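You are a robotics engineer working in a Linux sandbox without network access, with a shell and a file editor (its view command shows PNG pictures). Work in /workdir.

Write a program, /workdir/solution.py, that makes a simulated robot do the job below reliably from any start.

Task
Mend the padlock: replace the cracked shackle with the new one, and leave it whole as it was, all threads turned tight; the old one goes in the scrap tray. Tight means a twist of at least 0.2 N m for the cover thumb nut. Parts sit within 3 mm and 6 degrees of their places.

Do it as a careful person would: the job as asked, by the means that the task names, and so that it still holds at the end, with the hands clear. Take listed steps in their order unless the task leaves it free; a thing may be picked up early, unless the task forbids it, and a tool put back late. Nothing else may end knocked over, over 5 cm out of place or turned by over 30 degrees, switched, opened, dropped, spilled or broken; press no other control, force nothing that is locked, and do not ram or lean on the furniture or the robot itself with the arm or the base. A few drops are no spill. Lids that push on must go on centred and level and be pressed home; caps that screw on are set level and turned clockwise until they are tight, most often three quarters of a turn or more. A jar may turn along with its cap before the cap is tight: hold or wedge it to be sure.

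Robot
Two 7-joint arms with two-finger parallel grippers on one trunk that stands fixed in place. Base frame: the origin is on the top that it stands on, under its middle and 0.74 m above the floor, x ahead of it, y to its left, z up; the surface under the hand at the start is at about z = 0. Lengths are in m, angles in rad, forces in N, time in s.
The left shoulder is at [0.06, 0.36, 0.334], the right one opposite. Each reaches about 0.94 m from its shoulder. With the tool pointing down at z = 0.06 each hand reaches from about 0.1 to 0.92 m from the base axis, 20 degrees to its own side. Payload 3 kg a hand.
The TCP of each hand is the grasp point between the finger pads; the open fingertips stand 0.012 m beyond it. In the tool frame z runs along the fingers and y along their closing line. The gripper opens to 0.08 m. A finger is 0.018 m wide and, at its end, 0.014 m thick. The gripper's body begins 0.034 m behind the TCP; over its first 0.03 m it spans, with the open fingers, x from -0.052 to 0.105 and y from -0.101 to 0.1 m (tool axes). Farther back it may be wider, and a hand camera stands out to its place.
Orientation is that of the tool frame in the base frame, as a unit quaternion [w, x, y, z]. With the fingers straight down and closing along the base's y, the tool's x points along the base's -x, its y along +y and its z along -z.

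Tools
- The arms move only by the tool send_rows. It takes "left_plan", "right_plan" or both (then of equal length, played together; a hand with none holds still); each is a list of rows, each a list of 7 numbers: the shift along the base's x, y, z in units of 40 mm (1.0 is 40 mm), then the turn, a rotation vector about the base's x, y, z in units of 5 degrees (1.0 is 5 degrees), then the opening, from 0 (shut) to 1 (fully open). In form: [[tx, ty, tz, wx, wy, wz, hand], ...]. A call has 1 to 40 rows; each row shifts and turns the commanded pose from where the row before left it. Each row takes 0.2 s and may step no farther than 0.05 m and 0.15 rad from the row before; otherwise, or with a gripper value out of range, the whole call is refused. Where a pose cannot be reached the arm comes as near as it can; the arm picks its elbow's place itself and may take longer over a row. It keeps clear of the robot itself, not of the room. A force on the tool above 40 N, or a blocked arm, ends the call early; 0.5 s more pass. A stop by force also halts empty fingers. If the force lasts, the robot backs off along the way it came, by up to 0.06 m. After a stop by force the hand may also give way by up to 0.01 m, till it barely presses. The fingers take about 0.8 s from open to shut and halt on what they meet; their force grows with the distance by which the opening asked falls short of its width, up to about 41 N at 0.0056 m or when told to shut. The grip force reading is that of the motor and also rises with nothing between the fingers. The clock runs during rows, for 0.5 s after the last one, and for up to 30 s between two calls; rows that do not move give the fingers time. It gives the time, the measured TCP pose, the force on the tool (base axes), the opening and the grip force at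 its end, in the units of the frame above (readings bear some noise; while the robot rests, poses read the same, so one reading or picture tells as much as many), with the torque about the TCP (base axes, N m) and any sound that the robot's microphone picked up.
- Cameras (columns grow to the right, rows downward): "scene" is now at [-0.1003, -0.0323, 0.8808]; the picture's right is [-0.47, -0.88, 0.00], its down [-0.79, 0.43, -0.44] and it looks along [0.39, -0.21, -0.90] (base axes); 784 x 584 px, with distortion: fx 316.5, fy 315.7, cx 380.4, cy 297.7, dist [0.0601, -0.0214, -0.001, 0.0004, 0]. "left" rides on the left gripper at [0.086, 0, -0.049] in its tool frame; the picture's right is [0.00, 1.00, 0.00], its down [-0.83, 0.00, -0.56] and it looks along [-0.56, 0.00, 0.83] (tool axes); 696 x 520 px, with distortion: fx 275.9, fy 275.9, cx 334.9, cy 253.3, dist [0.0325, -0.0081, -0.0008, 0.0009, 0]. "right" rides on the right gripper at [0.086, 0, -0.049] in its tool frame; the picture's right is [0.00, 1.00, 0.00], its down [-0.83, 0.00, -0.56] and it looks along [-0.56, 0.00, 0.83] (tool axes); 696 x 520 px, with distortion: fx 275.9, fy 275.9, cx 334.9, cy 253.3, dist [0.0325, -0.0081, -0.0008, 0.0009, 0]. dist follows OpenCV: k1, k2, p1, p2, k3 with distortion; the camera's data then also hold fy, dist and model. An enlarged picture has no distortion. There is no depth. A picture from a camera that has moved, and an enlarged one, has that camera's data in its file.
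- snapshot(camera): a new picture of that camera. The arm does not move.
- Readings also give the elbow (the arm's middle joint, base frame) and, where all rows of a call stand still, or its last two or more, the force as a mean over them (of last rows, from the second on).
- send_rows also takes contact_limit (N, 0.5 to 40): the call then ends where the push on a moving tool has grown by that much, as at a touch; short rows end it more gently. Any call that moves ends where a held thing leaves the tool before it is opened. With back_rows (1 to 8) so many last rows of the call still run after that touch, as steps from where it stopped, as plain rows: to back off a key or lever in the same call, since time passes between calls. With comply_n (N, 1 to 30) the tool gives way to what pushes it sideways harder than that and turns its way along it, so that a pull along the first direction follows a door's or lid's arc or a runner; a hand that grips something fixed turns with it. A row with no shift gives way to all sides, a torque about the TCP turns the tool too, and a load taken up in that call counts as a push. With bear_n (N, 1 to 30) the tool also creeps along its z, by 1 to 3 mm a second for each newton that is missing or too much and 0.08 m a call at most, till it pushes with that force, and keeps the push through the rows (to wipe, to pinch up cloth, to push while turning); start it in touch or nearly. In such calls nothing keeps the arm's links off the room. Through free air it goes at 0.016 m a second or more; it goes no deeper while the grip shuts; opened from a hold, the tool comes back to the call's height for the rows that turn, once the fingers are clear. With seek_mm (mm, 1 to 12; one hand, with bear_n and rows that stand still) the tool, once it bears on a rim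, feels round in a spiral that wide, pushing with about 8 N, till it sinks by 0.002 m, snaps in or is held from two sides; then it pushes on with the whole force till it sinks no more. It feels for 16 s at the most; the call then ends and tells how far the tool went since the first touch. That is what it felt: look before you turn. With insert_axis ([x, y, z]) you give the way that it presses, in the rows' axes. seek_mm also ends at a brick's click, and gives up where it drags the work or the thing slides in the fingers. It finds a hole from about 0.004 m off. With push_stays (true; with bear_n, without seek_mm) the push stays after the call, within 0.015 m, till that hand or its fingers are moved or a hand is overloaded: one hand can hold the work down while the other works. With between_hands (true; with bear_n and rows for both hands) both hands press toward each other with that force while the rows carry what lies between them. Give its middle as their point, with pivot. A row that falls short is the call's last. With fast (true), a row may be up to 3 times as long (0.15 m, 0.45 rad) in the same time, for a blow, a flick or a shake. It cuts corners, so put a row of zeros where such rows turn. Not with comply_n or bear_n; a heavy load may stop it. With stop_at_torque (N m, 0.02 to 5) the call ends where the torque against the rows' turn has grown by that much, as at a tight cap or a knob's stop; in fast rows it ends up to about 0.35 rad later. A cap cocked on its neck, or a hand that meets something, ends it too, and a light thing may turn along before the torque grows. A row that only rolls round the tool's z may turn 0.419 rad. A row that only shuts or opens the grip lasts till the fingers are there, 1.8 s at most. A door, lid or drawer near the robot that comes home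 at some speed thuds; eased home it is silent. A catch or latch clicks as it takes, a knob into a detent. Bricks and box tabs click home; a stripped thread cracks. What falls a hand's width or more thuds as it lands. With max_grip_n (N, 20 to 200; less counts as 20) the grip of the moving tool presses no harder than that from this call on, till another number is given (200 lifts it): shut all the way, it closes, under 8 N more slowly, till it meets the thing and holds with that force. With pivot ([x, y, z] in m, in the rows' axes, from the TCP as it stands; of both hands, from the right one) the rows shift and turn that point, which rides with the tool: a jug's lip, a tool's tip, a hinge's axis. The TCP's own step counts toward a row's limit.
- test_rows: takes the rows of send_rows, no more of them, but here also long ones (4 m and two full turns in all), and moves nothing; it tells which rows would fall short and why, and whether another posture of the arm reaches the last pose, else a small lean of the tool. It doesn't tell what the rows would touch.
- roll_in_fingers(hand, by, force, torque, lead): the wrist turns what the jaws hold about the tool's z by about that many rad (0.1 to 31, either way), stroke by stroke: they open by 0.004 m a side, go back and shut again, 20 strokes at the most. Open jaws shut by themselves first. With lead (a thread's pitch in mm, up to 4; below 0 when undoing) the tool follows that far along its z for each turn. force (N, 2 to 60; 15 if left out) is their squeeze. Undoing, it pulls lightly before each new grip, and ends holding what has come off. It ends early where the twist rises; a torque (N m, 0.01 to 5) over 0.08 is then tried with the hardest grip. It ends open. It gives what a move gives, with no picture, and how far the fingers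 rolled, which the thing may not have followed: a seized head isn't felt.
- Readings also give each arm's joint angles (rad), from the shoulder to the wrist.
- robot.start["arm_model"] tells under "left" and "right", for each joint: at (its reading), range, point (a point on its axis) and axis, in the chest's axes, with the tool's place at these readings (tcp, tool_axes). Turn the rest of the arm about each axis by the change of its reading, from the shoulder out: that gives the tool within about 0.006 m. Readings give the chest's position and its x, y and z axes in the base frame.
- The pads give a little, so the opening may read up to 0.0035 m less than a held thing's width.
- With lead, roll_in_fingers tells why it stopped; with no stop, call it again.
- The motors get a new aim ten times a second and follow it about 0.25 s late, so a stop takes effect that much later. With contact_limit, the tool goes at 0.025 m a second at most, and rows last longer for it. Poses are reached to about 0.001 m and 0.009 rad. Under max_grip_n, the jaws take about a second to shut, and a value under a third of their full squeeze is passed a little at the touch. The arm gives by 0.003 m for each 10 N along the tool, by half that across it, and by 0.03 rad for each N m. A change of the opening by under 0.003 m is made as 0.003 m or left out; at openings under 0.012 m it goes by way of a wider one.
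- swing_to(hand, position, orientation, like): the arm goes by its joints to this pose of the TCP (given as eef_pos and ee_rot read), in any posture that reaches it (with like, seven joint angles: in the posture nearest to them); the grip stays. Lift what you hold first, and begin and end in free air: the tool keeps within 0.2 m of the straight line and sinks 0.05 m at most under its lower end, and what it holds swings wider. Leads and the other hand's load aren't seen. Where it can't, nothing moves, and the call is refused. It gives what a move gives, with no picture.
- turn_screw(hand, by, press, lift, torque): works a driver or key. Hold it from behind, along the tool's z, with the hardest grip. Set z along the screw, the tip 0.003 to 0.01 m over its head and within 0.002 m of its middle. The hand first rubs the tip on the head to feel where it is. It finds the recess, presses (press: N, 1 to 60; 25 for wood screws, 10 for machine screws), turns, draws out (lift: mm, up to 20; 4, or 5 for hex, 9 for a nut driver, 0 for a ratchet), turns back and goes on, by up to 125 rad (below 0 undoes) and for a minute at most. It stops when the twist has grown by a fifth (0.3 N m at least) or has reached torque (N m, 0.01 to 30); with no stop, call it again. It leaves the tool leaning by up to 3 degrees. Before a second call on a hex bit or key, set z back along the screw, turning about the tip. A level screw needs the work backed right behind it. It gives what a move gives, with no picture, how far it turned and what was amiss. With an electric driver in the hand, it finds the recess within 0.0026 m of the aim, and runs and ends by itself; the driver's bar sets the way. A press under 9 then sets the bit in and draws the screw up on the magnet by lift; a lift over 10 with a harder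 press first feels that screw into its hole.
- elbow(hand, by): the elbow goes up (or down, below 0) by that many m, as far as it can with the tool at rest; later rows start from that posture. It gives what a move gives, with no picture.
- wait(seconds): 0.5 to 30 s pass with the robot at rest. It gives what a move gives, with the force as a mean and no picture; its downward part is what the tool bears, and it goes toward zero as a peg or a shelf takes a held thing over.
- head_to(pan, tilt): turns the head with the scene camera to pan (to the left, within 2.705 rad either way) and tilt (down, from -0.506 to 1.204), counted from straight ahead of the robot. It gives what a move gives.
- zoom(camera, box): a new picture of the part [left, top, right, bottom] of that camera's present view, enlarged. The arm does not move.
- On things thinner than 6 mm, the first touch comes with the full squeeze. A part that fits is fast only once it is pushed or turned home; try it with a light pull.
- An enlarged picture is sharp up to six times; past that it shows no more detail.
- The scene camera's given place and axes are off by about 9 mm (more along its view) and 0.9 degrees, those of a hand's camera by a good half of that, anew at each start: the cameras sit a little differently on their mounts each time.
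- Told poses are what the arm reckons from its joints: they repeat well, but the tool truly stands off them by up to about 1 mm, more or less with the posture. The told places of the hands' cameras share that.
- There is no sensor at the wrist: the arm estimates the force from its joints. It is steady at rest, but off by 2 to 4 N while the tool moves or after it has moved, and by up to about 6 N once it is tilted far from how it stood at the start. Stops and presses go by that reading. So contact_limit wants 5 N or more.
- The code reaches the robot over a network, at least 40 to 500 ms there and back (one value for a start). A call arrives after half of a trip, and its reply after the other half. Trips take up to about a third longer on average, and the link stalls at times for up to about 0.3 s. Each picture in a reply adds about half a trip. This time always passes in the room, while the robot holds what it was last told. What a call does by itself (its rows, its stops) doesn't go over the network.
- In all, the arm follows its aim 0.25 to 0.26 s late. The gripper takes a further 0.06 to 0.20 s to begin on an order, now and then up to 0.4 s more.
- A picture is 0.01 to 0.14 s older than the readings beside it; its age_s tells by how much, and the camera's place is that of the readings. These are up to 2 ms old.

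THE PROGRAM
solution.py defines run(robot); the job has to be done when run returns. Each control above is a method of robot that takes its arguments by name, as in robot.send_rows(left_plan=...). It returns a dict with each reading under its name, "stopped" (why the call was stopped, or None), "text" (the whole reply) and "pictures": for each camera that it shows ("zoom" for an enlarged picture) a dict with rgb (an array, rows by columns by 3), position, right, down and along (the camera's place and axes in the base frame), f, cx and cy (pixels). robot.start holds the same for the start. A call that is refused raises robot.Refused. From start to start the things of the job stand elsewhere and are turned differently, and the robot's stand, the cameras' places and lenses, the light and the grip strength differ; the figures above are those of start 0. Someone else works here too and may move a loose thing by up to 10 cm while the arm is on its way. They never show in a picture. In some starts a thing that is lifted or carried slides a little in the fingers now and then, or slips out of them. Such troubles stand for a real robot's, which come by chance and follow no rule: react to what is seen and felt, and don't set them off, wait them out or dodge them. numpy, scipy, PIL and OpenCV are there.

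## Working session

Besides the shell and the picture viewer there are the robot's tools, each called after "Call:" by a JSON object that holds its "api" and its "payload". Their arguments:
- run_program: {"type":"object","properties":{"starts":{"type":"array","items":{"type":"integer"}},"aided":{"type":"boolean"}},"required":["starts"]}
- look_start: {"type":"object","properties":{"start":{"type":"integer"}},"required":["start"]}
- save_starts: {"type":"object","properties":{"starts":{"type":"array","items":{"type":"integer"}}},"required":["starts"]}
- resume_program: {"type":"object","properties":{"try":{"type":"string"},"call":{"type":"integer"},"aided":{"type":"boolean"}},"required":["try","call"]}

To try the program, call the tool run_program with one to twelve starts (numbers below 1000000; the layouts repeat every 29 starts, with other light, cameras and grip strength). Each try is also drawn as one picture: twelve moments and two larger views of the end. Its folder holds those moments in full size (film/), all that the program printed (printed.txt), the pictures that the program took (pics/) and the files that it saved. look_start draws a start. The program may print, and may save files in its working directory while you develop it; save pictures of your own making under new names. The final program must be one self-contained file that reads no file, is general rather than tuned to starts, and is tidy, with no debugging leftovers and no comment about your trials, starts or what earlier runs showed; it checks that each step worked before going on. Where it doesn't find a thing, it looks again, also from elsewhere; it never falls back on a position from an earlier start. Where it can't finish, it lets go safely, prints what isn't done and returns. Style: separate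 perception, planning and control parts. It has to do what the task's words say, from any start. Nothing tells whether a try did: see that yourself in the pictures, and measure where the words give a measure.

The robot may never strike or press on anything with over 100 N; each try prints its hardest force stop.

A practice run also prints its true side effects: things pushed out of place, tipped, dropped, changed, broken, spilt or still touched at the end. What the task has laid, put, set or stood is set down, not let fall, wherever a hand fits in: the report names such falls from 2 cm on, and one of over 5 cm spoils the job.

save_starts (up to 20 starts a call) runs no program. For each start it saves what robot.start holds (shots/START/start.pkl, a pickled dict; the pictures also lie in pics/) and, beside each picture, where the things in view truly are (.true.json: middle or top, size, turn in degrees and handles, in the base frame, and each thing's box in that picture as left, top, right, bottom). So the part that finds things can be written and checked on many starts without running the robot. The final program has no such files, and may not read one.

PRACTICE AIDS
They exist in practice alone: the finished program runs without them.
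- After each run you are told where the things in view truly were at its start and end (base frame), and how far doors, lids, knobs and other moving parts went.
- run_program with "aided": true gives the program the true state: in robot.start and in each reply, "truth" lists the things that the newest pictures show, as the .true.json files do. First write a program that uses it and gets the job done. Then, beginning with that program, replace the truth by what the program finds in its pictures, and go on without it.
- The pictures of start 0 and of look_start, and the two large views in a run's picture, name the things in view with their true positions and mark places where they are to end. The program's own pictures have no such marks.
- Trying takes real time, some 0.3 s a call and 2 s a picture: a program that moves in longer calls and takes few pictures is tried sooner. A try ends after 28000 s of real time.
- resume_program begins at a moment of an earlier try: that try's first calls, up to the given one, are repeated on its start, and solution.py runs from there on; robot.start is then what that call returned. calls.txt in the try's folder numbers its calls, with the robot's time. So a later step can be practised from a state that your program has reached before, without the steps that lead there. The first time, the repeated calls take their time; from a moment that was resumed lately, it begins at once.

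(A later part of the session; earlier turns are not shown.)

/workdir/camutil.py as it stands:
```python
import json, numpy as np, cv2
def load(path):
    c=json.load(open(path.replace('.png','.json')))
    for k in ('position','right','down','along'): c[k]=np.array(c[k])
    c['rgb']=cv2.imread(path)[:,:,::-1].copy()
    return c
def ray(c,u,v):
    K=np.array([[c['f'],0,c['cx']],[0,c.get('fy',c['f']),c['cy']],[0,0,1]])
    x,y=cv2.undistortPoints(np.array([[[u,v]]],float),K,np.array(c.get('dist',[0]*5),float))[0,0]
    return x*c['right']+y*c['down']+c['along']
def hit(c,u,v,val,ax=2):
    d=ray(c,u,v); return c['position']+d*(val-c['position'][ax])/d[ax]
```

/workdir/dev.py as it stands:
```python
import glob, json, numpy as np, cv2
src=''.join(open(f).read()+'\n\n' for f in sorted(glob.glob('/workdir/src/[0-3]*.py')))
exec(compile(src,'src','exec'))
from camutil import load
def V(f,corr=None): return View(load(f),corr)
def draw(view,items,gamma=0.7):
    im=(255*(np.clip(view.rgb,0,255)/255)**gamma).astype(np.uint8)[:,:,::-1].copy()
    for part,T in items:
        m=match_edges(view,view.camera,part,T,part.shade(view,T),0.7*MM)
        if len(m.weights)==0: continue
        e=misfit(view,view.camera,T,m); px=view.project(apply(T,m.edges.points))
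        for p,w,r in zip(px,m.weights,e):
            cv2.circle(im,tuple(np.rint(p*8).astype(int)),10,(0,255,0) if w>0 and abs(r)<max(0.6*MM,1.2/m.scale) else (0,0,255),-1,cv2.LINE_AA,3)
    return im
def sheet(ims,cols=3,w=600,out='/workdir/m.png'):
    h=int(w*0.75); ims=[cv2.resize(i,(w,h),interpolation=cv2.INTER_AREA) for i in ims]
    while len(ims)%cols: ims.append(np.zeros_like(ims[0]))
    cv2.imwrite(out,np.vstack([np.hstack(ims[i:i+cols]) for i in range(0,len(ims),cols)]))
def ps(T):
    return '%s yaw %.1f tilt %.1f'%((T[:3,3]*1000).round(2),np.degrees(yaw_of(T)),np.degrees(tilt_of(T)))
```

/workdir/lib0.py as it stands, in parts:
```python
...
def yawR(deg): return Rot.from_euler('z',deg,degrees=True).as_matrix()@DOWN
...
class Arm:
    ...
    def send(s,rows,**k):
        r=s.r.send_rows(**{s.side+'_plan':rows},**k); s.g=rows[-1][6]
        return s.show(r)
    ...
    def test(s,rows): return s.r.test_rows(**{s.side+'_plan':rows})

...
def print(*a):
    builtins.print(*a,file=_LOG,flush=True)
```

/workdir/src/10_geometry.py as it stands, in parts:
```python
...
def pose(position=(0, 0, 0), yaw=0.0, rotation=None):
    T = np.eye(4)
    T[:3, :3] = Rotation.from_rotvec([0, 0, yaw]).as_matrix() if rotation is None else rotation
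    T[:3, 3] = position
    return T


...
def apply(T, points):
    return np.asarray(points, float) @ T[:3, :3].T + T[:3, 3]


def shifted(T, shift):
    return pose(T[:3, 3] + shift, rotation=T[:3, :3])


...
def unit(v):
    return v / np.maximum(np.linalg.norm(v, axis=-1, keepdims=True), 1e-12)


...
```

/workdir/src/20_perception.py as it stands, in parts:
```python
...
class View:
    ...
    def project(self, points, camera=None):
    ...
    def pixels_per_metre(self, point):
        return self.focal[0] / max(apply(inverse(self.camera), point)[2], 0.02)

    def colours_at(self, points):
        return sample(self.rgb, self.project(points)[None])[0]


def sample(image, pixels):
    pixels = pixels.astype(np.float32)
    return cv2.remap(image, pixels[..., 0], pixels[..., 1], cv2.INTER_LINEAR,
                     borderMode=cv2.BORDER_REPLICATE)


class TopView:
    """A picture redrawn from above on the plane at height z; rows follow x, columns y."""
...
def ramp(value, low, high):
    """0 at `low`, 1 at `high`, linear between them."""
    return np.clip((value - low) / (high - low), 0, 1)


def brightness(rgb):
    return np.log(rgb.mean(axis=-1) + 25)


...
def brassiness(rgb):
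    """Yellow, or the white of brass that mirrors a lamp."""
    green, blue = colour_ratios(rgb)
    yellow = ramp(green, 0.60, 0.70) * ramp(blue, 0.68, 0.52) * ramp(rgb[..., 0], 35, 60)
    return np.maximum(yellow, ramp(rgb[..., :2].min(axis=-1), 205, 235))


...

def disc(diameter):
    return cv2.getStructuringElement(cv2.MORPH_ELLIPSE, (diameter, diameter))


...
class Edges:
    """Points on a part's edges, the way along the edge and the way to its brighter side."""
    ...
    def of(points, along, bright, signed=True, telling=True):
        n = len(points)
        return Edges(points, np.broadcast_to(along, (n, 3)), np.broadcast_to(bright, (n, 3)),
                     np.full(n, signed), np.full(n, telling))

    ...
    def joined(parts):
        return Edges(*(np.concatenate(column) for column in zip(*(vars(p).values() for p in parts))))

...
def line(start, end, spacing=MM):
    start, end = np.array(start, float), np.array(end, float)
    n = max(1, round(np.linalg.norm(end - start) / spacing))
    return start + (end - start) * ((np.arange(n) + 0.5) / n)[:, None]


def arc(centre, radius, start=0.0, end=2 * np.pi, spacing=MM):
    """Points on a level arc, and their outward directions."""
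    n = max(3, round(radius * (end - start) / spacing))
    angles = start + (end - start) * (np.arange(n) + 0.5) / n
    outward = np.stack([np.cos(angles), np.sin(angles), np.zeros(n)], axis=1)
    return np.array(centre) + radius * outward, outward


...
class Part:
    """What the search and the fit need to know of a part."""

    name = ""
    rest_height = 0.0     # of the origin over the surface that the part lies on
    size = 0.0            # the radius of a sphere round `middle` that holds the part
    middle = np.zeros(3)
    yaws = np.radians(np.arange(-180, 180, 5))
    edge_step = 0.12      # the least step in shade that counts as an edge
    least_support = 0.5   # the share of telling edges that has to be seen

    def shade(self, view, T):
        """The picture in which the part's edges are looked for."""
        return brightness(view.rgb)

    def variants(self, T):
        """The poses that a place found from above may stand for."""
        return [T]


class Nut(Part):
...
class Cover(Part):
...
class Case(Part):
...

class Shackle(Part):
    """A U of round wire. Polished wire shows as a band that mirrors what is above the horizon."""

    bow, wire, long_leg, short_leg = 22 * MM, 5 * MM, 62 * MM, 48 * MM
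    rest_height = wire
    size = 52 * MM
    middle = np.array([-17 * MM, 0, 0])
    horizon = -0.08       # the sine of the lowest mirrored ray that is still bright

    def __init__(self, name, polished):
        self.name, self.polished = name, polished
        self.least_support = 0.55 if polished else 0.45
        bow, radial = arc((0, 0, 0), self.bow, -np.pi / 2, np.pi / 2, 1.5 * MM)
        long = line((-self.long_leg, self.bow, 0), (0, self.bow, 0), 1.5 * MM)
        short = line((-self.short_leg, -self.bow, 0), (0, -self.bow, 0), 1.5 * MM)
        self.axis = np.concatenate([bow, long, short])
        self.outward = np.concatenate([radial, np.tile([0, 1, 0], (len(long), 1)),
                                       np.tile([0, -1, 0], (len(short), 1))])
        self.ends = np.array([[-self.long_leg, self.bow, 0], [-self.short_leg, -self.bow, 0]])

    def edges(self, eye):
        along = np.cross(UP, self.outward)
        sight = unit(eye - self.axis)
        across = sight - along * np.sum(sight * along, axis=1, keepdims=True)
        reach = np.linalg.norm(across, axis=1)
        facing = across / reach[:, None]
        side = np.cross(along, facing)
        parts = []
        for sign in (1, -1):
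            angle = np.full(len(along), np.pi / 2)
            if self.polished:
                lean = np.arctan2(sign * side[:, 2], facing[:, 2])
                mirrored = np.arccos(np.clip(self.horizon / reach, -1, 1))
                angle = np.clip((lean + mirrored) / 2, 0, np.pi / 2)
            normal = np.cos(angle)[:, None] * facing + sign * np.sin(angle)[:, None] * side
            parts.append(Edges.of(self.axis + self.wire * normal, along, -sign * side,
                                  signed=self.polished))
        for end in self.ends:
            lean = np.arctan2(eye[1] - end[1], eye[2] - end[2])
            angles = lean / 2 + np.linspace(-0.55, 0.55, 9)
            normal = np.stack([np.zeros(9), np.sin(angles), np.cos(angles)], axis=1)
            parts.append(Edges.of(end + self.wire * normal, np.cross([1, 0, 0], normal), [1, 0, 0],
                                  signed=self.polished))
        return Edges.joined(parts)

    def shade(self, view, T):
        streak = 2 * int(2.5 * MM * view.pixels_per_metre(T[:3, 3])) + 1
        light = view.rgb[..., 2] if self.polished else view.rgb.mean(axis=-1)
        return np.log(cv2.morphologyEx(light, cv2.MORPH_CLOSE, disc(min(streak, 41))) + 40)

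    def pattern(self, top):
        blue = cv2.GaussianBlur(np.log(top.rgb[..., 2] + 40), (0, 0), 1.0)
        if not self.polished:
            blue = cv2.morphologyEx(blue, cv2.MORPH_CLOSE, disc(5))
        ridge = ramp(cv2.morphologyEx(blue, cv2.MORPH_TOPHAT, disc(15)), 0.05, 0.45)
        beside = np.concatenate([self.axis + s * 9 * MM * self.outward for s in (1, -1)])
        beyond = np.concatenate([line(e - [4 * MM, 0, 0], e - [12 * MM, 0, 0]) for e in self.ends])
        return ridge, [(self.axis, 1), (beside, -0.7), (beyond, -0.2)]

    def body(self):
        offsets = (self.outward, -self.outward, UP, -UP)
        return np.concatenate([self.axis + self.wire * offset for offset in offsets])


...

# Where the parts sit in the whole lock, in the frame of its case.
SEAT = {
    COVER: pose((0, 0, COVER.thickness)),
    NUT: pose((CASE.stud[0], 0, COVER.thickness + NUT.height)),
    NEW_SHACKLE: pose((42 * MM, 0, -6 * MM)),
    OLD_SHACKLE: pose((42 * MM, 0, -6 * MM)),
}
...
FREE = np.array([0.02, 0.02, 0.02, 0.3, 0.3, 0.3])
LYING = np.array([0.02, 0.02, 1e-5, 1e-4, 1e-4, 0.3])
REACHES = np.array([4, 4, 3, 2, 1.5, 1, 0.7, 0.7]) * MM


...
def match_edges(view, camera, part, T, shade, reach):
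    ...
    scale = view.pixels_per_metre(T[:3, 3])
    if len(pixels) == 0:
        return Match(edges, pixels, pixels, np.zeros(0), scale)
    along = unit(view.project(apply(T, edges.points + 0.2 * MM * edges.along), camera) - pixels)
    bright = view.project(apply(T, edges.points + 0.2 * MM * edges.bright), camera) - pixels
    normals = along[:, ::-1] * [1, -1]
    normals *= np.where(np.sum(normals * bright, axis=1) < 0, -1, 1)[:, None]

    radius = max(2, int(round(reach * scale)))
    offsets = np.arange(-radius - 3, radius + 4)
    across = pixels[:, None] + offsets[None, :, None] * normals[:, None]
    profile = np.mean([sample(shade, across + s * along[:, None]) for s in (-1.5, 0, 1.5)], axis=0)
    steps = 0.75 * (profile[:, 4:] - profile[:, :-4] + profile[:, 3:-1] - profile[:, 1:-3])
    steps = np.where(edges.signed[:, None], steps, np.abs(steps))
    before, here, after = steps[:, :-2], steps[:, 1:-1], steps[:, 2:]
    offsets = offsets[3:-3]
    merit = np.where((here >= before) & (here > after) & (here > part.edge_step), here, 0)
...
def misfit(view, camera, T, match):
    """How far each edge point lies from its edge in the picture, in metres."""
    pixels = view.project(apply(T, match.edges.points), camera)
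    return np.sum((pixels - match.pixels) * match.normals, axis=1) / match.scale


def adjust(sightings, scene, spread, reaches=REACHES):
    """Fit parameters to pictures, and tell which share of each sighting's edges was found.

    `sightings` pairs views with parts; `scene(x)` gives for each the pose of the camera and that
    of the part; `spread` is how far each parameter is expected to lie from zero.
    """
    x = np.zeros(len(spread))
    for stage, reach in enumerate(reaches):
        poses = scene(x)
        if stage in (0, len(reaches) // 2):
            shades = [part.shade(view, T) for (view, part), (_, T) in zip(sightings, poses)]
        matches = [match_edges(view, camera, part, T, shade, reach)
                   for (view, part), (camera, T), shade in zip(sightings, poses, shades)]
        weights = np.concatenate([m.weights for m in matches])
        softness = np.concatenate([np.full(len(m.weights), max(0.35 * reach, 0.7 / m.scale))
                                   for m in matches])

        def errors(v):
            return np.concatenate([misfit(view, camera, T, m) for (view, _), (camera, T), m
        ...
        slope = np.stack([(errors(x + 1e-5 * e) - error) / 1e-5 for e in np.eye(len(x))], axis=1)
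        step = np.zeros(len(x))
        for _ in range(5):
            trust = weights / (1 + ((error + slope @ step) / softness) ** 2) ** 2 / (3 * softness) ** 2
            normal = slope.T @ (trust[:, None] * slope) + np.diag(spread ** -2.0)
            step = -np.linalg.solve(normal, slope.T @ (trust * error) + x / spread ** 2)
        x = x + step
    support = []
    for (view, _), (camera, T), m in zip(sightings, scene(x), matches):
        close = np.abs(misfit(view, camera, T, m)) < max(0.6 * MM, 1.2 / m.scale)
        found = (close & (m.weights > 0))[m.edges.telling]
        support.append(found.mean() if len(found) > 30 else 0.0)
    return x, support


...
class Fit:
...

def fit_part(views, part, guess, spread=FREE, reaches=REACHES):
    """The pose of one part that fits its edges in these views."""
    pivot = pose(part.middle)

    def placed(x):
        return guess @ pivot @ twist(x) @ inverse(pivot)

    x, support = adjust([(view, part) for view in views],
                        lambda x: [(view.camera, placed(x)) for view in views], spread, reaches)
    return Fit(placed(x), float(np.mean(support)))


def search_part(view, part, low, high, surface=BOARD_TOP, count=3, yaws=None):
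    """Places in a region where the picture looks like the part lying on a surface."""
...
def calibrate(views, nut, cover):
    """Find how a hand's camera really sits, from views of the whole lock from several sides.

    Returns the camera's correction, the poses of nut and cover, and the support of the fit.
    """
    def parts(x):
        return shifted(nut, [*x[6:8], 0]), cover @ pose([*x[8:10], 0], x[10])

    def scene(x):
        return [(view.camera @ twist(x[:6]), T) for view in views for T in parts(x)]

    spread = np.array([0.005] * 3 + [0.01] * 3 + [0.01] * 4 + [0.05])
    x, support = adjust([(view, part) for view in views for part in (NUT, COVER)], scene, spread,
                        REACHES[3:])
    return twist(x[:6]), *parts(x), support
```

View /workdir/m.png

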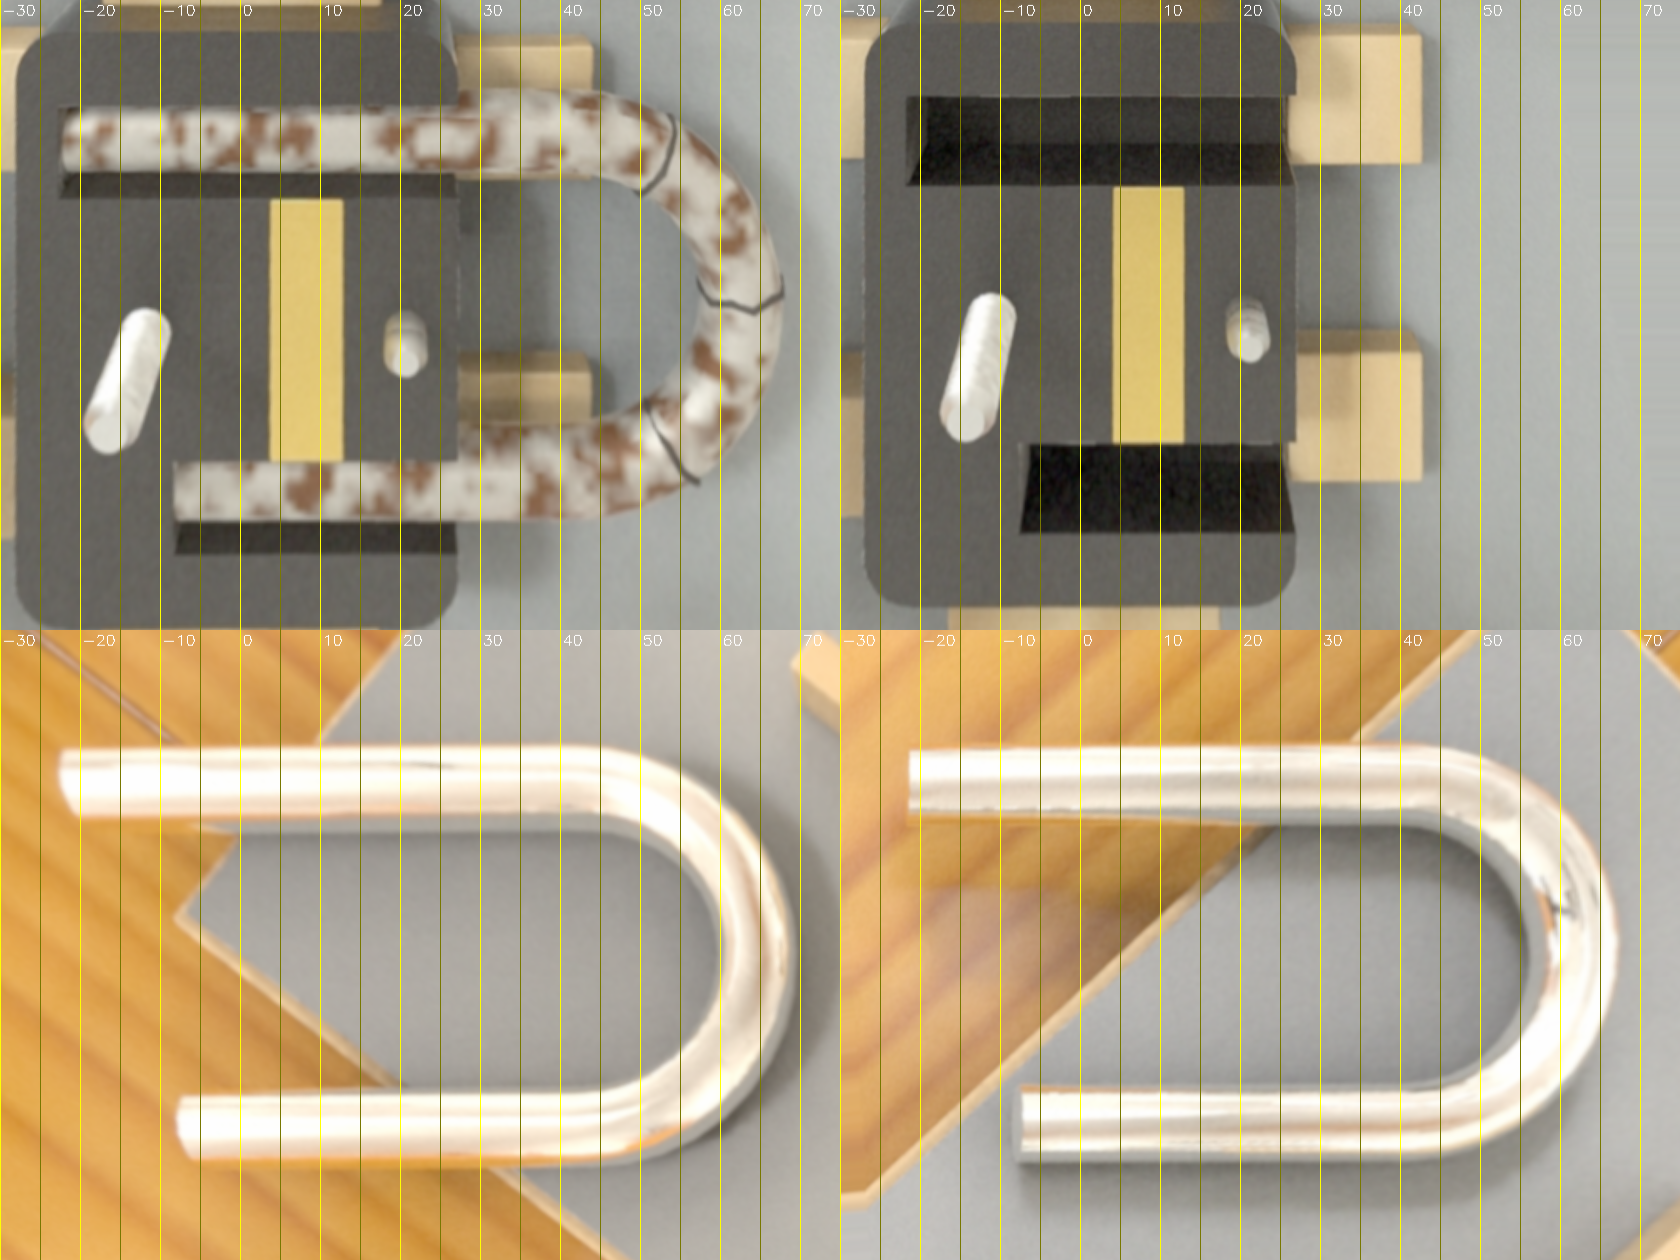

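```bash
cd /workdir; python - <<'EOF'
p='/workdir/src/20_perception.py'
s=open(p).read()
a=s.index('class Shackle(Part):'); b=s.index('# Where the parts sit in the whole lock')
s=s[:a]+'''class Shackle(Part):
    """A U of round wire."""

    bow, wire, long_leg, short_leg = 22 * MM, 5 * MM, 62.5 * MM, 48.5 * MM
    rest_height = wire
    size = 52 * MM
    middle = np.array([-17 * MM, 0, 0])
    reaches = np.array([7, 6, 5, 4, 3, 2, 1.5, 1, 1]) * MM

    def __init__(self):
        bow, radial = arc((0, 0, 0), self.bow, -np.pi / 2, np.pi / 2, 1.5 * MM)
        long = line((-self.long_leg, self.bow, 0), (0, self.bow, 0), 1.5 * MM)
        short = line((-self.short_leg, -self.bow, 0), (0, -self.bow, 0), 1.5 * MM)
        self.axis = np.concatenate([bow, long, short])
        self.outward = np.concatenate([radial, np.tile([0, 1, 0], (len(long), 1)),
                                       np.tile([0, -1, 0], (len(short), 1))])
        self.ends = np.array([[-self.long_leg, self.bow, 0], [-self.short_leg, -self.bow, 0]])

    def visible_angle(self, side, facing, reach):
        """How far round from the line of sight the wire stands out from its background."""
        return np.full(len(side), np.pi / 2)

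    def edges(self, eye):
        along = np.cross(UP, self.outward)
        sight = unit(eye - self.axis)
        across = sight - along * np.sum(sight * along, axis=1, keepdims=True)
        facing = unit(across)
        parts = []
        for side in (np.cross(along, facing), np.cross(facing, along)):
            angle = self.visible_angle(side, facing, np.linalg.norm(across, axis=1))[:, None]
            normal = np.cos(angle) * facing + np.sin(angle) * side
            parts.append(Edges.of(self.axis + self.wire * normal, along, -side))
        for end in self.ends:
            lean = np.arctan2(eye[1] - end[1], eye[2] - end[2])
            angles = lean / 2 + np.linspace(-0.55, 0.55, 15)
            normal = np.stack([np.zeros(15), np.sin(angles), np.cos(angles)], axis=1)
            parts.append(Edges.of(end + self.wire * normal, np.cross([1, 0, 0], normal), [1, 0, 0]))
        return Edges.joined(parts)

    def pattern(self, top):
        shade = self.shade(top.rgb, 1 / top.step)
        ridge = ramp(cv2.morphologyEx(shade, cv2.MORPH_TOPHAT, disc(16 * MM / top.step)), 0.05, 0.45)
        beside = np.concatenate([self.axis + s * 9 * MM * self.outward for s in (1, -1)])
        beyond = np.concatenate([line(e - [4 * MM, 0, 0], e - [12 * MM, 0, 0]) for e in self.ends])
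        return ridge, [(self.axis, 1), (beside, -0.7), (beyond, -0.2)]

    def body(self):
        offsets = (self.outward, -self.outward, UP, -UP)
        return np.concatenate([self.axis + self.wire * offset for offset in offsets])


class NewShackle(Shackle):
    """Polished wire shows as a bright band where it mirrors what is above the horizon."""

    name = "new shackle"
    horizon = -0.08       # the sine of the lowest mirrored ray that is still bright
    tolerance = 0.8 * MM
    least_support = 0.6

    def visible_angle(self, side, facing, reach):
        lean = np.arctan2(side[:, 2], facing[:, 2])
        return np.clip((lean + np.arccos(np.clip(self.horizon / reach, -1, 1))) / 2, 0, np.pi / 2)

    def shade(self, rgb, scale, colour=None):
        return np.log(cv2.morphologyEx(rgb[..., 2], cv2.MORPH_CLOSE, disc(5 * MM * scale)) + 40)


class OldShackle(Shackle):
    """Rusty wire shows by its spots."""

    name = "cracked shackle"
    tolerance = 1.6 * MM
    edge_step = 0.03
    least_support = 0.5

    def shade(self, rgb, scale, colour=None):
        blue, spot = np.log(rgb[..., 2] + 15), disc(5 * MM * scale)
        spots = (cv2.morphologyEx(blue, cv2.MORPH_CLOSE, spot)
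                 - cv2.morphologyEx(blue, cv2.MORPH_OPEN, spot))
        spots = cv2.morphologyEx(ramp(spots, 0.08, 0.35), cv2.MORPH_CLOSE, spot)
        return 0.6 * cv2.GaussianBlur(spots, (0, 0), max(0.5, 0.6 * MM * scale))


NUT, COVER, CASE, NEW_SHACKLE, OLD_SHACKLE = Nut(), Cover(), Case(), NewShackle(), OldShackle()

'''+s[b:]
s=s.replace('pose((42 * MM, 0, -6 * MM))','pose((41.2 * MM, 0, -6 * MM))')
s=s.replace('''def disc(diameter):
    return cv2.getStructuringElement(cv2.MORPH_ELLIPSE, (diameter, diameter))''','''def disc(diameter):
    width = int(np.clip(2 * (diameter // 2) + 1, 3, 41))
    return cv2.getStructuringElement(cv2.MORPH_ELLIPSE, (width, width))''')
s=s.replace('''    def shade(self, view, T):
        """The picture in which the part's edges are looked for."""
        return brightness(view.rgb)
''','''    def shade(self, rgb, scale, colour=None):
        """The picture in which edges are looked for; `scale` is in pixels per metre."""
        return brightness(rgb)

    def face_colour(self, view, T):
        return None
''')
s=s.replace('''    def shade(self, view, T):
        face = np.median(view.colours_at(apply(T, arc((0, 0, 0), 8 * MM)[0])), axis=0)
        unlike = np.linalg.norm(view.rgb - face, axis=-1) / (np.linalg.norm(face) + 20)
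''','''    def face_colour(self, view, T):
        return np.median(view.colours_at(apply(T, arc((0, 0, 0), 8 * MM)[0])), axis=0)

    def shade(self, rgb, scale, colour=None):
        unlike = np.linalg.norm(rgb - colour, axis=-1) / (np.linalg.norm(colour) + 20)
''')
s=s.replace('''    def shade(self, view, T):
        return brightness(view.rgb) + 0.5 * brassiness(view.rgb)''','''    def shade(self, rgb, scale, colour=None):
        return brightness(rgb) + 0.5 * brassiness(rgb)''')
s=s.replace('''    least_support = 0.5   # the share of telling edges that has to be seen
''','''    tolerance = 0.6 * MM  # how far an edge may lie from the model's
    least_support = 0.5   # the share of telling edges that has to be seen
    reaches = np.array([4, 4, 3, 2, 1.5, 1, 0.7, 0.7]) * MM  # how far each round of a fit looks
''')
s=s.replace('''            shades = [part.shade(view, T) for (view, part), (_, T) in zip(sightings, poses)]''','''            shades = [part.shade(view.rgb, view.pixels_per_metre(T[:3, 3]), part.face_colour(view, T))
                      for (view, part), (_, T) in zip(sightings, poses)]''')
s=s.replace("REACHES = np.array([4, 4, 3, 2, 1.5, 1, 0.7, 0.7]) * MM\n","")
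s=s.replace("def adjust(sightings, scene, spread, reaches=REACHES):","def adjust(sightings, scene, spread, reaches):")
s=s.replace("def fit_part(views, part, guess, spread=FREE, reaches=REACHES):","def fit_part(views, part, guess, spread=FREE):")
s=s.replace("for view in views], spread, reaches)","for view in views], spread, part.reaches)")
s=s.replace("REACHES[3:])","Part.reaches[3:])")
s=s.replace('''    for (view, _), (camera, T), m in zip(sightings, scene(x), matches):
        close = np.abs(misfit(view, camera, T, m)) < max(0.6 * MM, 1.2 / m.scale)''','''    for (view, part), (camera, T), m in zip(sightings, scene(x), matches):
        close = np.abs(misfit(view, camera, T, m)) < max(part.tolerance, 1.2 / m.scale)''')
s=s.replace("    radius = max(2, int(round(reach * scale)))","    radius = max(2, int(round(max(reach, 1.2 * part.tolerance) * scale)))")
open(p,'w').write(s)
s=open('/workdir/dev.py').read()
s=s.replace("part.shade(view,T)","part.shade(view.rgb,view.pixels_per_metre(T[:3,3]),part.face_colour(view,T))").replace("max(0.6*MM,","max(part.tolerance,")
open('/workdir/dev.py','w').write(s)
EOF
cat > /tmp/t5.py <<'EOF'
import sys; sys.path.insert(0,'/workdir')
from dev import *
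import pickle,time
cal=pickle.load(open('/tmp/cal.pkl','rb'))['1L']
P='/workdir/runs/010_start1/pics/'
case=pose((0.1585,-0.030,0.027)); ims=[]; sh=[]
def t(f,part,T,sp=LYING):
    v=V(P+f+'.png',cal); t0=time.time(); r=fit_part([v],part,T,sp); print(f,part.name,ps(r.pose),round(r.support,2),round(time.time()-t0,2)); ims.append(draw(v,[(part,r.pose)]))
    sh.append(cv2.cvtColor((part.shade(v.rgb,v.pixels_per_metre(T[:3,3]))*400).astype(np.uint8),cv2.COLOR_GRAY2BGR))
    print('   ',[(round(s,2),ps(T)) for s,T in search_part(v,part,T[:3,3]-0.04,T[:3,3]+0.04,T[2,3]-0.005,2)])
for f in ('066_zoom','068_zoom'): t(f,OLD_SHACKLE,shifted(case@SEAT[OLD_SHACKLE],[0.002,0.001,0]))
t('075_left',OLD_SHACKLE,pose((0.199,-0.03,0.057)),FREE)
t('081_left',OLD_SHACKLE,pose((0.196,-0.203,0.02)),FREE)
sheet(ims+sh,4,420)
EOF
python /tmp/t5.py
```

```text
066_zoom cracked shackle [199.63 -30.22  21.  ] yaw 0.4 tilt 0.0 0.73 0.08
    [(0.83, '[200.7 -32.   21. ] yaw 0.0 tilt 0.0'), (0.56, '[156.7 -32.   21. ] yaw -175.0 tilt 0.0')]
068_zoom cracked shackle [200.07 -30.26  21.  ] yaw 3.6 tilt 0.0 0.74 0.09
    [(0.78, '[198.7 -32.   21. ] yaw 5.0 tilt 0.0'), (0.52, '[165.7 -37.   21. ] yaw -165.0 tilt 0.0')]
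075_left cracked shackle [201.97 -29.65  58.83] yaw 0.2 tilt 2.3 0.69 0.05
    [(0.58, '[197. -28.  57.] yaw 0.0 tilt 0.0'), (0.53, '[167. -27.  57.] yaw -180.0 tilt 0.0')]
081_left cracked shackle [ 193.18 -206.39   21.58] yaw -0.9 tilt 5.6 0.62 0.03
    [(0.64, '[ 195. -203.   20.] yaw 0.0 tilt 0.0'), (0.45, '[ 134. -186.   20.] yaw 90.0 tilt 0.0')]
```

View /workdir/m.png

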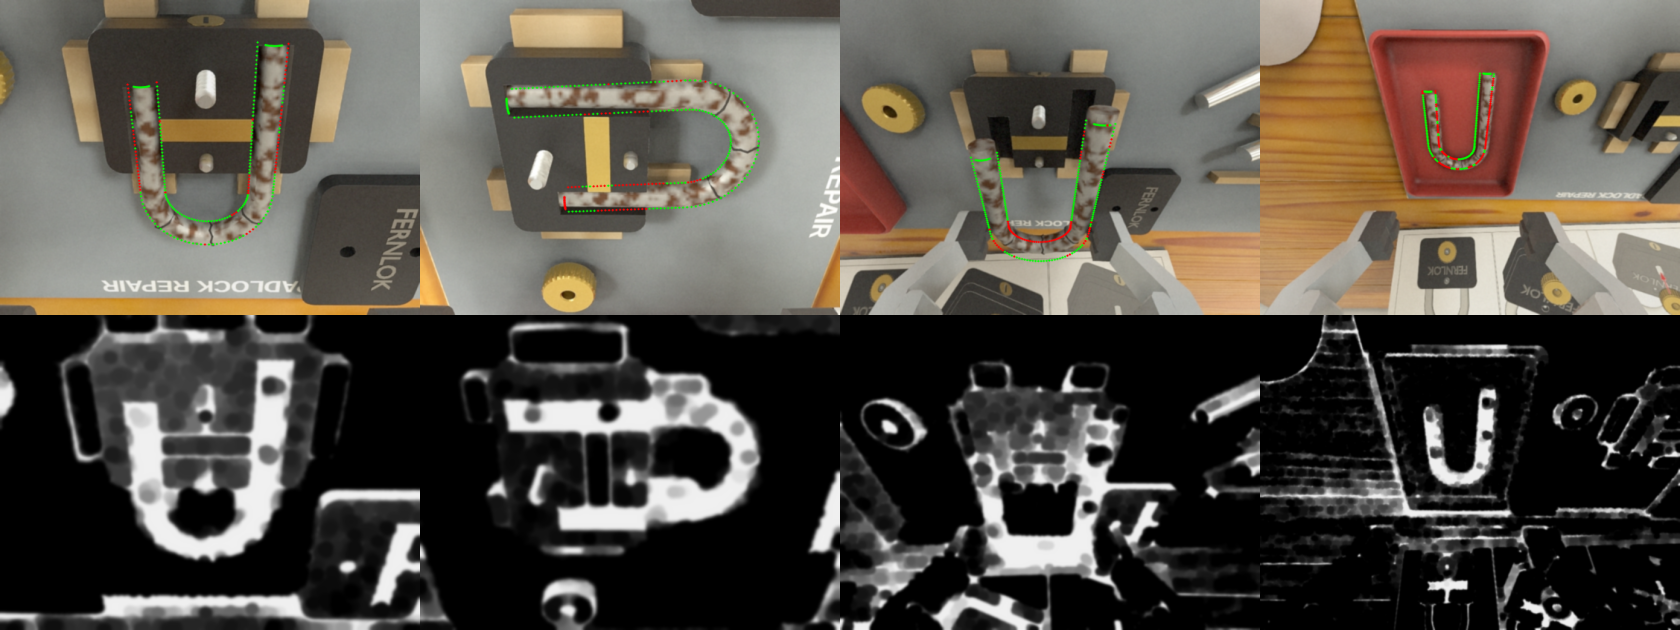

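```bash
cd /workdir; cat > /tmp/t7.py <<'EOF'
import sys; sys.path.insert(0,'/workdir')
from dev import *
ims=[]
for s in (2,16,17,19,21,26):
    v=V(f'/workdir/runs/011_start{s}/pics/002_zoom.png')
    ims.append(v.rgb.astype(np.uint8)[:,:,::-1])
for s in (2,17,21):
    v=V(f'/workdir/runs/011_start{s}/pics/002_zoom.png')
    t=TopView(v,(0.0,-0.4),(0.6,0.4),0.011,0.002); ims.append(np.ascontiguousarray((t.rgb*t.seen[...,None]).astype(np.uint8)[::-1,::-1,::-1]))
sheet(ims,3,560)
EOF
python /tmp/t7.py
```

```text
(no output)
```

View /workdir/m.png

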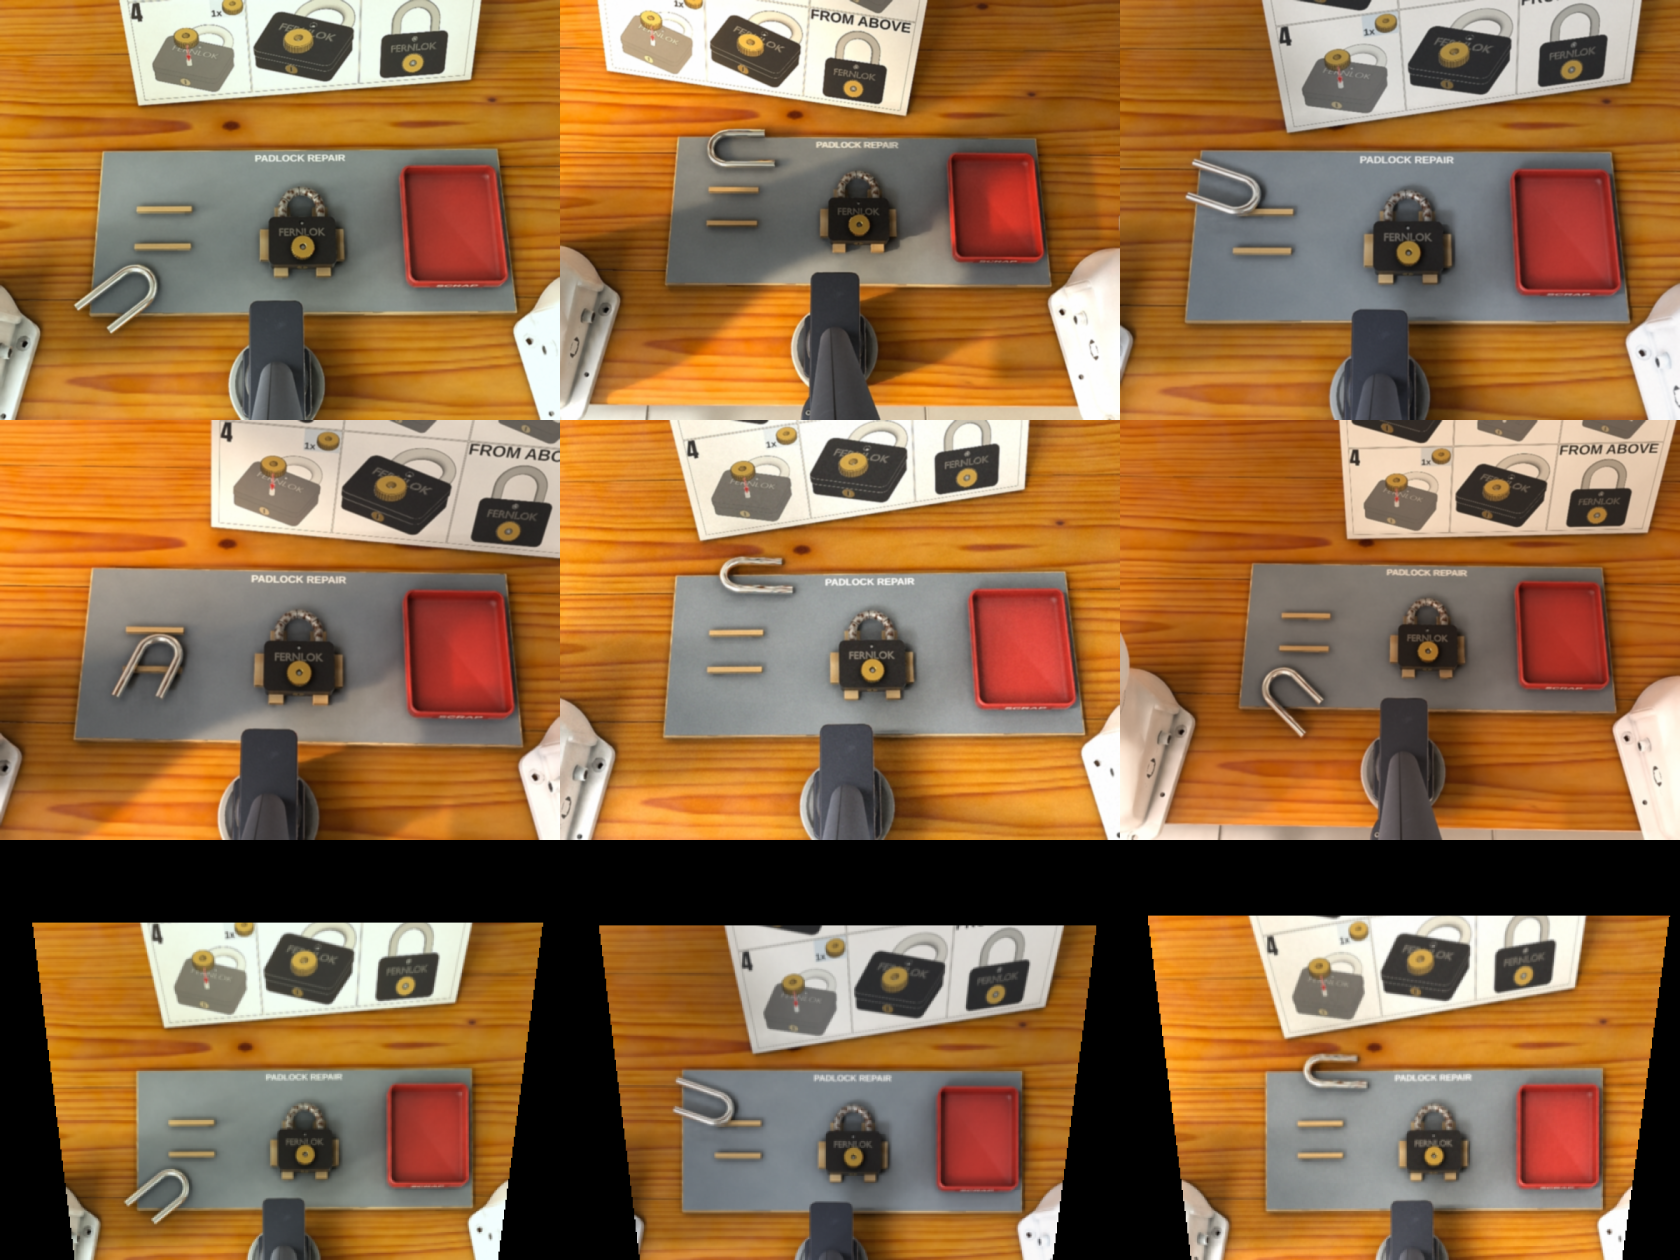

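```bash
cd /workdir; cat > /tmp/t8.py <<'EOF'
import sys; sys.path.insert(0,'/workdir')
from dev import *
import pickle
C=pickle.load(open('/tmp/cal.pkl','rb'))
def top(v,T,z,lo,hi,step=0.0002):
    x,y=np.meshgrid(np.arange(lo[0],hi[0],step),np.arange(hi[1],lo[1],-step))
    im=sample(v.rgb,v.project(apply(T,np.stack([x,y,np.full_like(x,z)],-1))))
    im=(255*(im/255)**0.7).astype(np.uint8)[:,:,::-1].copy()
    for k in range(int(round(lo[0]*100)),int(round(hi[0]*100))+1):
        u=int(round((k*0.01-lo[0])/step)); cv2.line(im,(u,0),(u,im.shape[0]),(0,200,200),1); cv2.putText(im,str(k*10),(u+2,15),0,0.45,(255,255,255))
    for k in range(int(round(lo[1]*100)),int(round(hi[1]*100))+1):
        u=int(round((hi[1]-k*0.01)/step)); cv2.line(im,(0,u),(im.shape[1],u),(0,200,200),1); cv2.putText(im,str(k*10),(2,u-2),0,0.45,(255,255,255))
    return im
B=pose((0.18,-0.03,0))
a=top(V('/workdir/runs/011_start19/pics/026_zoom.png',C[19]),pose((0.1787,-0.0313,0)),0.019,(-0.07,0.11),(0.07,0.215))
a2=top(V('/workdir/runs/011_start19/pics/024_zoom.png',C[19]),pose((0.1787,-0.0313,0)),0.019,(-0.07,0.11),(0.07,0.215))
b=top(V('/workdir/runs/010_start1/pics/088_zoom.png',C['1L']),pose((0.1802,-0.0303,0)),0.02,(-0.08,-0.055),(0.06,0.05))
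c=top(V('/workdir/runs/010_start1/pics/084_zoom.png',C['1L']),pose((0.1802,-0.0303,0)),0.02,(-0.08,-0.055),(0.06,0.05))
sheet([a,a2,b,c],2,700)
for f in ('084_zoom','075_left'): 
    j=json.load(open(f'/workdir/runs/010_start1/pics/{f}.json')); print(j)
EOF
python /tmp/t8.py
```

```text
{'position': [0.0798, -0.0307, 0.1493], 'right': [-0.0022, 1.0, -0.0035], 'down': [0.8287, 0.0038, 0.5596], 'along': [0.5596, -0.0017, -0.8287], 'f': 753.9, 'cx': 344.0, 'cy': 270.0, 'age_s': 0.089}
{'position': [0.1118, -0.0303, 0.1172], 'right': [-0.002, 1.0, -0.0014], 'down': [0.8292, 0.0025, 0.559], 'along': [0.559, -0.0001, -0.8292], 'f': 275.9, 'cx': 334.9, 'cy': 253.3, 'fy': 275.9, 'dist': [0.0325, -0.0081, -0.0008, 0.0009, 0], 'model': 'radial', 'age_s': 0.096}
```

View /workdir/m.png

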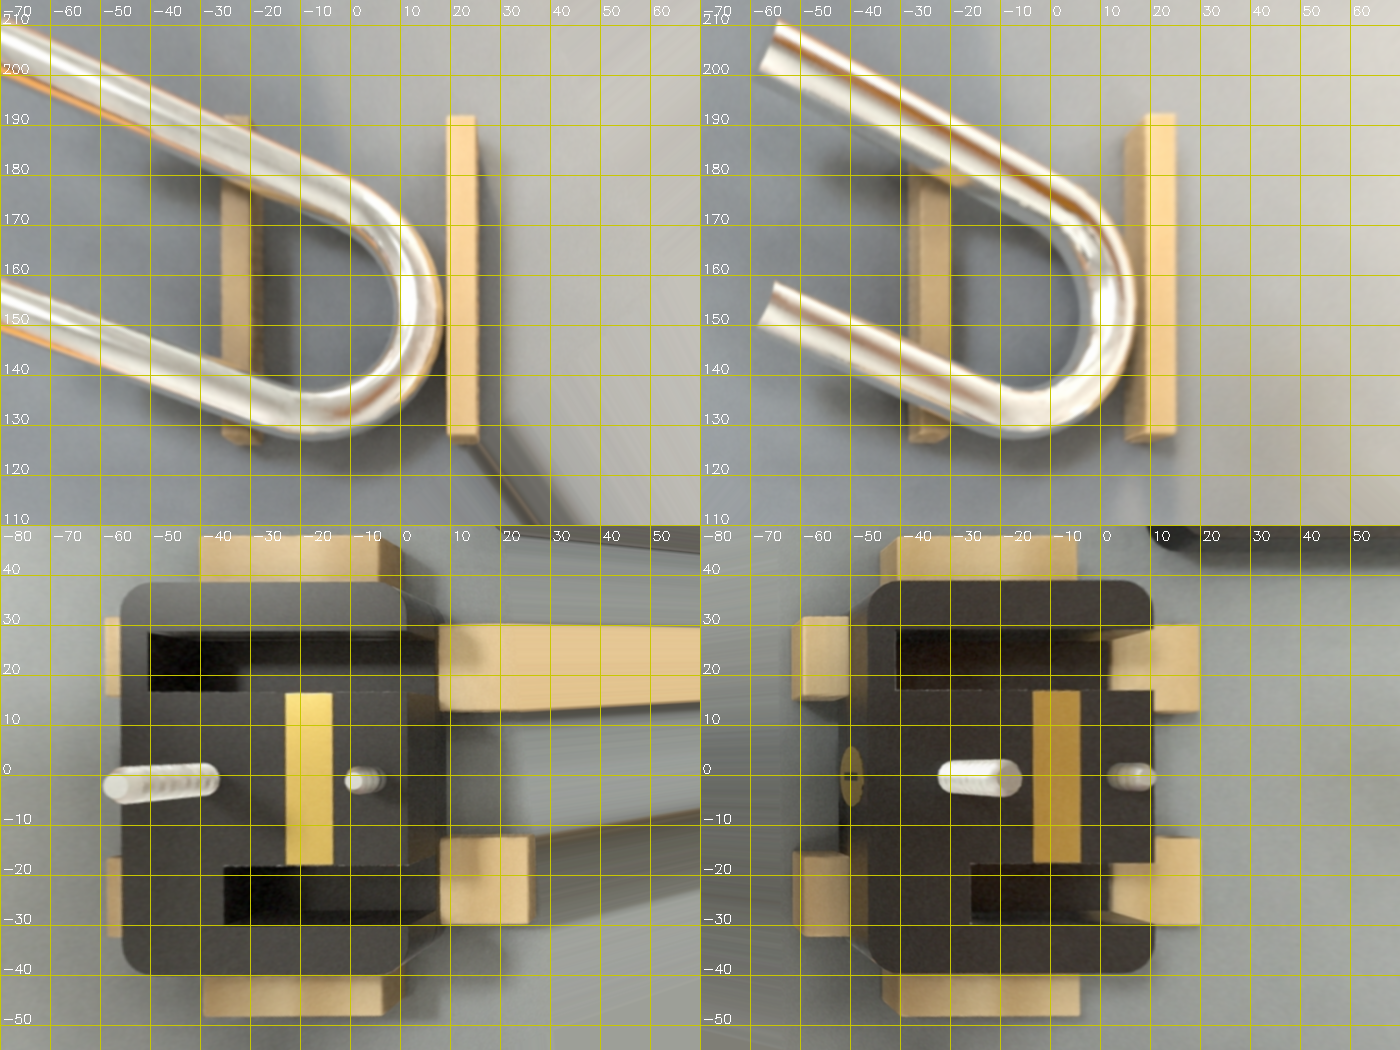

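```bash
cd /workdir; cat > /tmp/e1.py <<'EOF'
import re
def run(robot):
    L=Arm(robot,'left'); R=Arm(robot,'right')
    def go(A,p,yaw=None): return A.send(A.rows(p,None if yaw is None else yawR(yaw),step=0.048,astep=0.148)+[[0,0,0,0,0,0,A.g]])
    go(L,[L.p[0],L.p[1],0.32]); go(R,[R.p[0],R.p[1],0.32])
    go(L,[0.40,0.50,0.32]); go(L,[0.25,0.78,0.30],60)
    def scan(A,sg,ys):
        xs=np.arange(0.06,0.29,0.03); first=True
        for yaw in (-30,0,45,90,135,180,225,270):
            print(A.side,'yaw',sg*yaw)
            for y in ys:
                rows=A.rows([0.30,y,0.06],turn=sg*(yaw-45),step=0.1,astep=0.6); n=len(rows)+1
                rows+=[[0,0,-0.035/0.04,0,0,0,1]]+[[-0.03/0.04,0,0,0,0,0,1]]*8
                r=A.test(rows)
                print('   y %.2f n %d'%(y,n),r['text'][:330].replace('\n',' | '))
                if first: print({k:v for k,v in r.items() if k!='text'}); first=False
    go(R,[0.40,-0.2,0.32],20); go(R,[0.22,0.0,0.31],45); go(R,[0.19,0.0,0.15],45)
    scan(R,1,(-0.11,-0.03,0.06,0.13,0.20))
    go(R,[0.22,0.0,0.31],45); go(R,[0.40,-0.2,0.32],20); go(R,[0.46,-0.48,0.32],0)
    go(L,[0.40,0.50,0.32],0); go(L,[0.22,0.0,0.31],-45); go(L,[0.19,0.0,0.15],-45)
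    scan(L,-1,(-0.20,-0.11,-0.03,0.06,0.13))
EOF
cat lib0.py /tmp/e1.py > solution.py
```

```text
(no output)
```

Call:
{"api": "run_program", "payload": {"starts": [1], "aided": true}}

```text
start 1: the program ran to its end; ended at 34 s after 93 calls; force stops 0; side effects: none; picture: runs/017_start1/film.png
truly, at the start (base frame, m): new shackle middle [0.14, 0.111, 0.02], turned 31.0 degrees; padlock cover middle [0.158, -0.03, 0.031], turned -90.0 degrees; cover thumb nut middle [0.147, -0.03, 0.042], turned -90.0 degrees; cracked shackle middle [0.183, -0.03, 0.021], turned -90.0 degrees; mend scrap top [0.178, -0.202, 0.015], turned -90.0 degrees; padlock leaflet middle [0.437, -0.081, 0.133], turned -86.0 degrees
truly, at the end (base frame, m): new shackle middle [0.14, 0.111, 0.02], turned 31.0 degrees; padlock cover middle [0.158, -0.03, 0.031], turned -90.0 degrees; cover thumb nut middle [0.147, -0.03, 0.042], turned -90.0 degrees; mend scrap top [0.178, -0.202, 0.015], turned -90.0 degrees; padlock case middle [0.158, -0.03, 0.028], turned -90.0 degrees; padlock repair board middle [0.18, -0.03, 0.01], turned -90.0 degrees; scrap tray middle [0.178, -0.202, 0.023], turned -90.0 degrees; padlock leaflet middle [0.437, -0.081, 0.133], turned -86.0 degrees
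```

```bash
cd /workdir; d=$(ls -d runs/* | tail -1); sed -n 8,16p $d/log.txt | cut -c1-420; grep -o "why[^|]*\|: [a-z][a-z ',]*" $d/log.txt | sort | uniq -c | sort -rn | head
```

```text
right yaw -30
   y -0.11 n 4 every row is in reach
{'stopped': None, 'every row is in reach': '', 'truth': [{'name': 'new shackle', 'centre': [0.14, 0.111, 0.02], 'size': [0.058, 0.092, 0.014], 'yaw': 31.0, 'tilt': 10, 'foot_top_z': [0.008, 0.032]}, {'name': 'padlock cover', 'centre': [0.158, -0.03, 0.031], 'size': [0.076, 0.056, 0.008], 'yaw': -90.0, 'tilt': 0, 'foot_top_z': [0.027, 0.035]}, {'name': 'cover thumb nut', 'centre': [0.147, -0.03, 0.042], 'size': [0.026
   y -0.03 n 4 right hand would fall short: row 10, 11, 12 (row 10: the arm would meet the robot's body; short by 0.011 m and 0.0 rad; no clear posture reaches the last pose from here)
   y 0.06 n 4 right hand would fall short: row 11, 12 (row 11: the arm would meet the robot's body; short by 0.03 m and 0.0 rad; no clear posture reaches the last pose from here)
   y 0.13 n 4 right hand would fall short: row 11, 12 (row 11: the arm would meet the robot's body; short by 0.009 m and 0.0 rad; another posture of the arm reaches the last pose)
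   y 0.20 n 4 right hand would fall short: row 8, 9, 10, 11, 12 (row 8: the arm would meet the robot's body; short by 0.013 m and 0.0 rad; no clear posture reaches the last pose from here; it does with the tool turned by [0.506, 0.14, 0.0] rad about the base axes)
right yaw 0
   y -0.11 n 3 every row is in reach
     53 : the arm would meet the robot's body
     52 : row 
```

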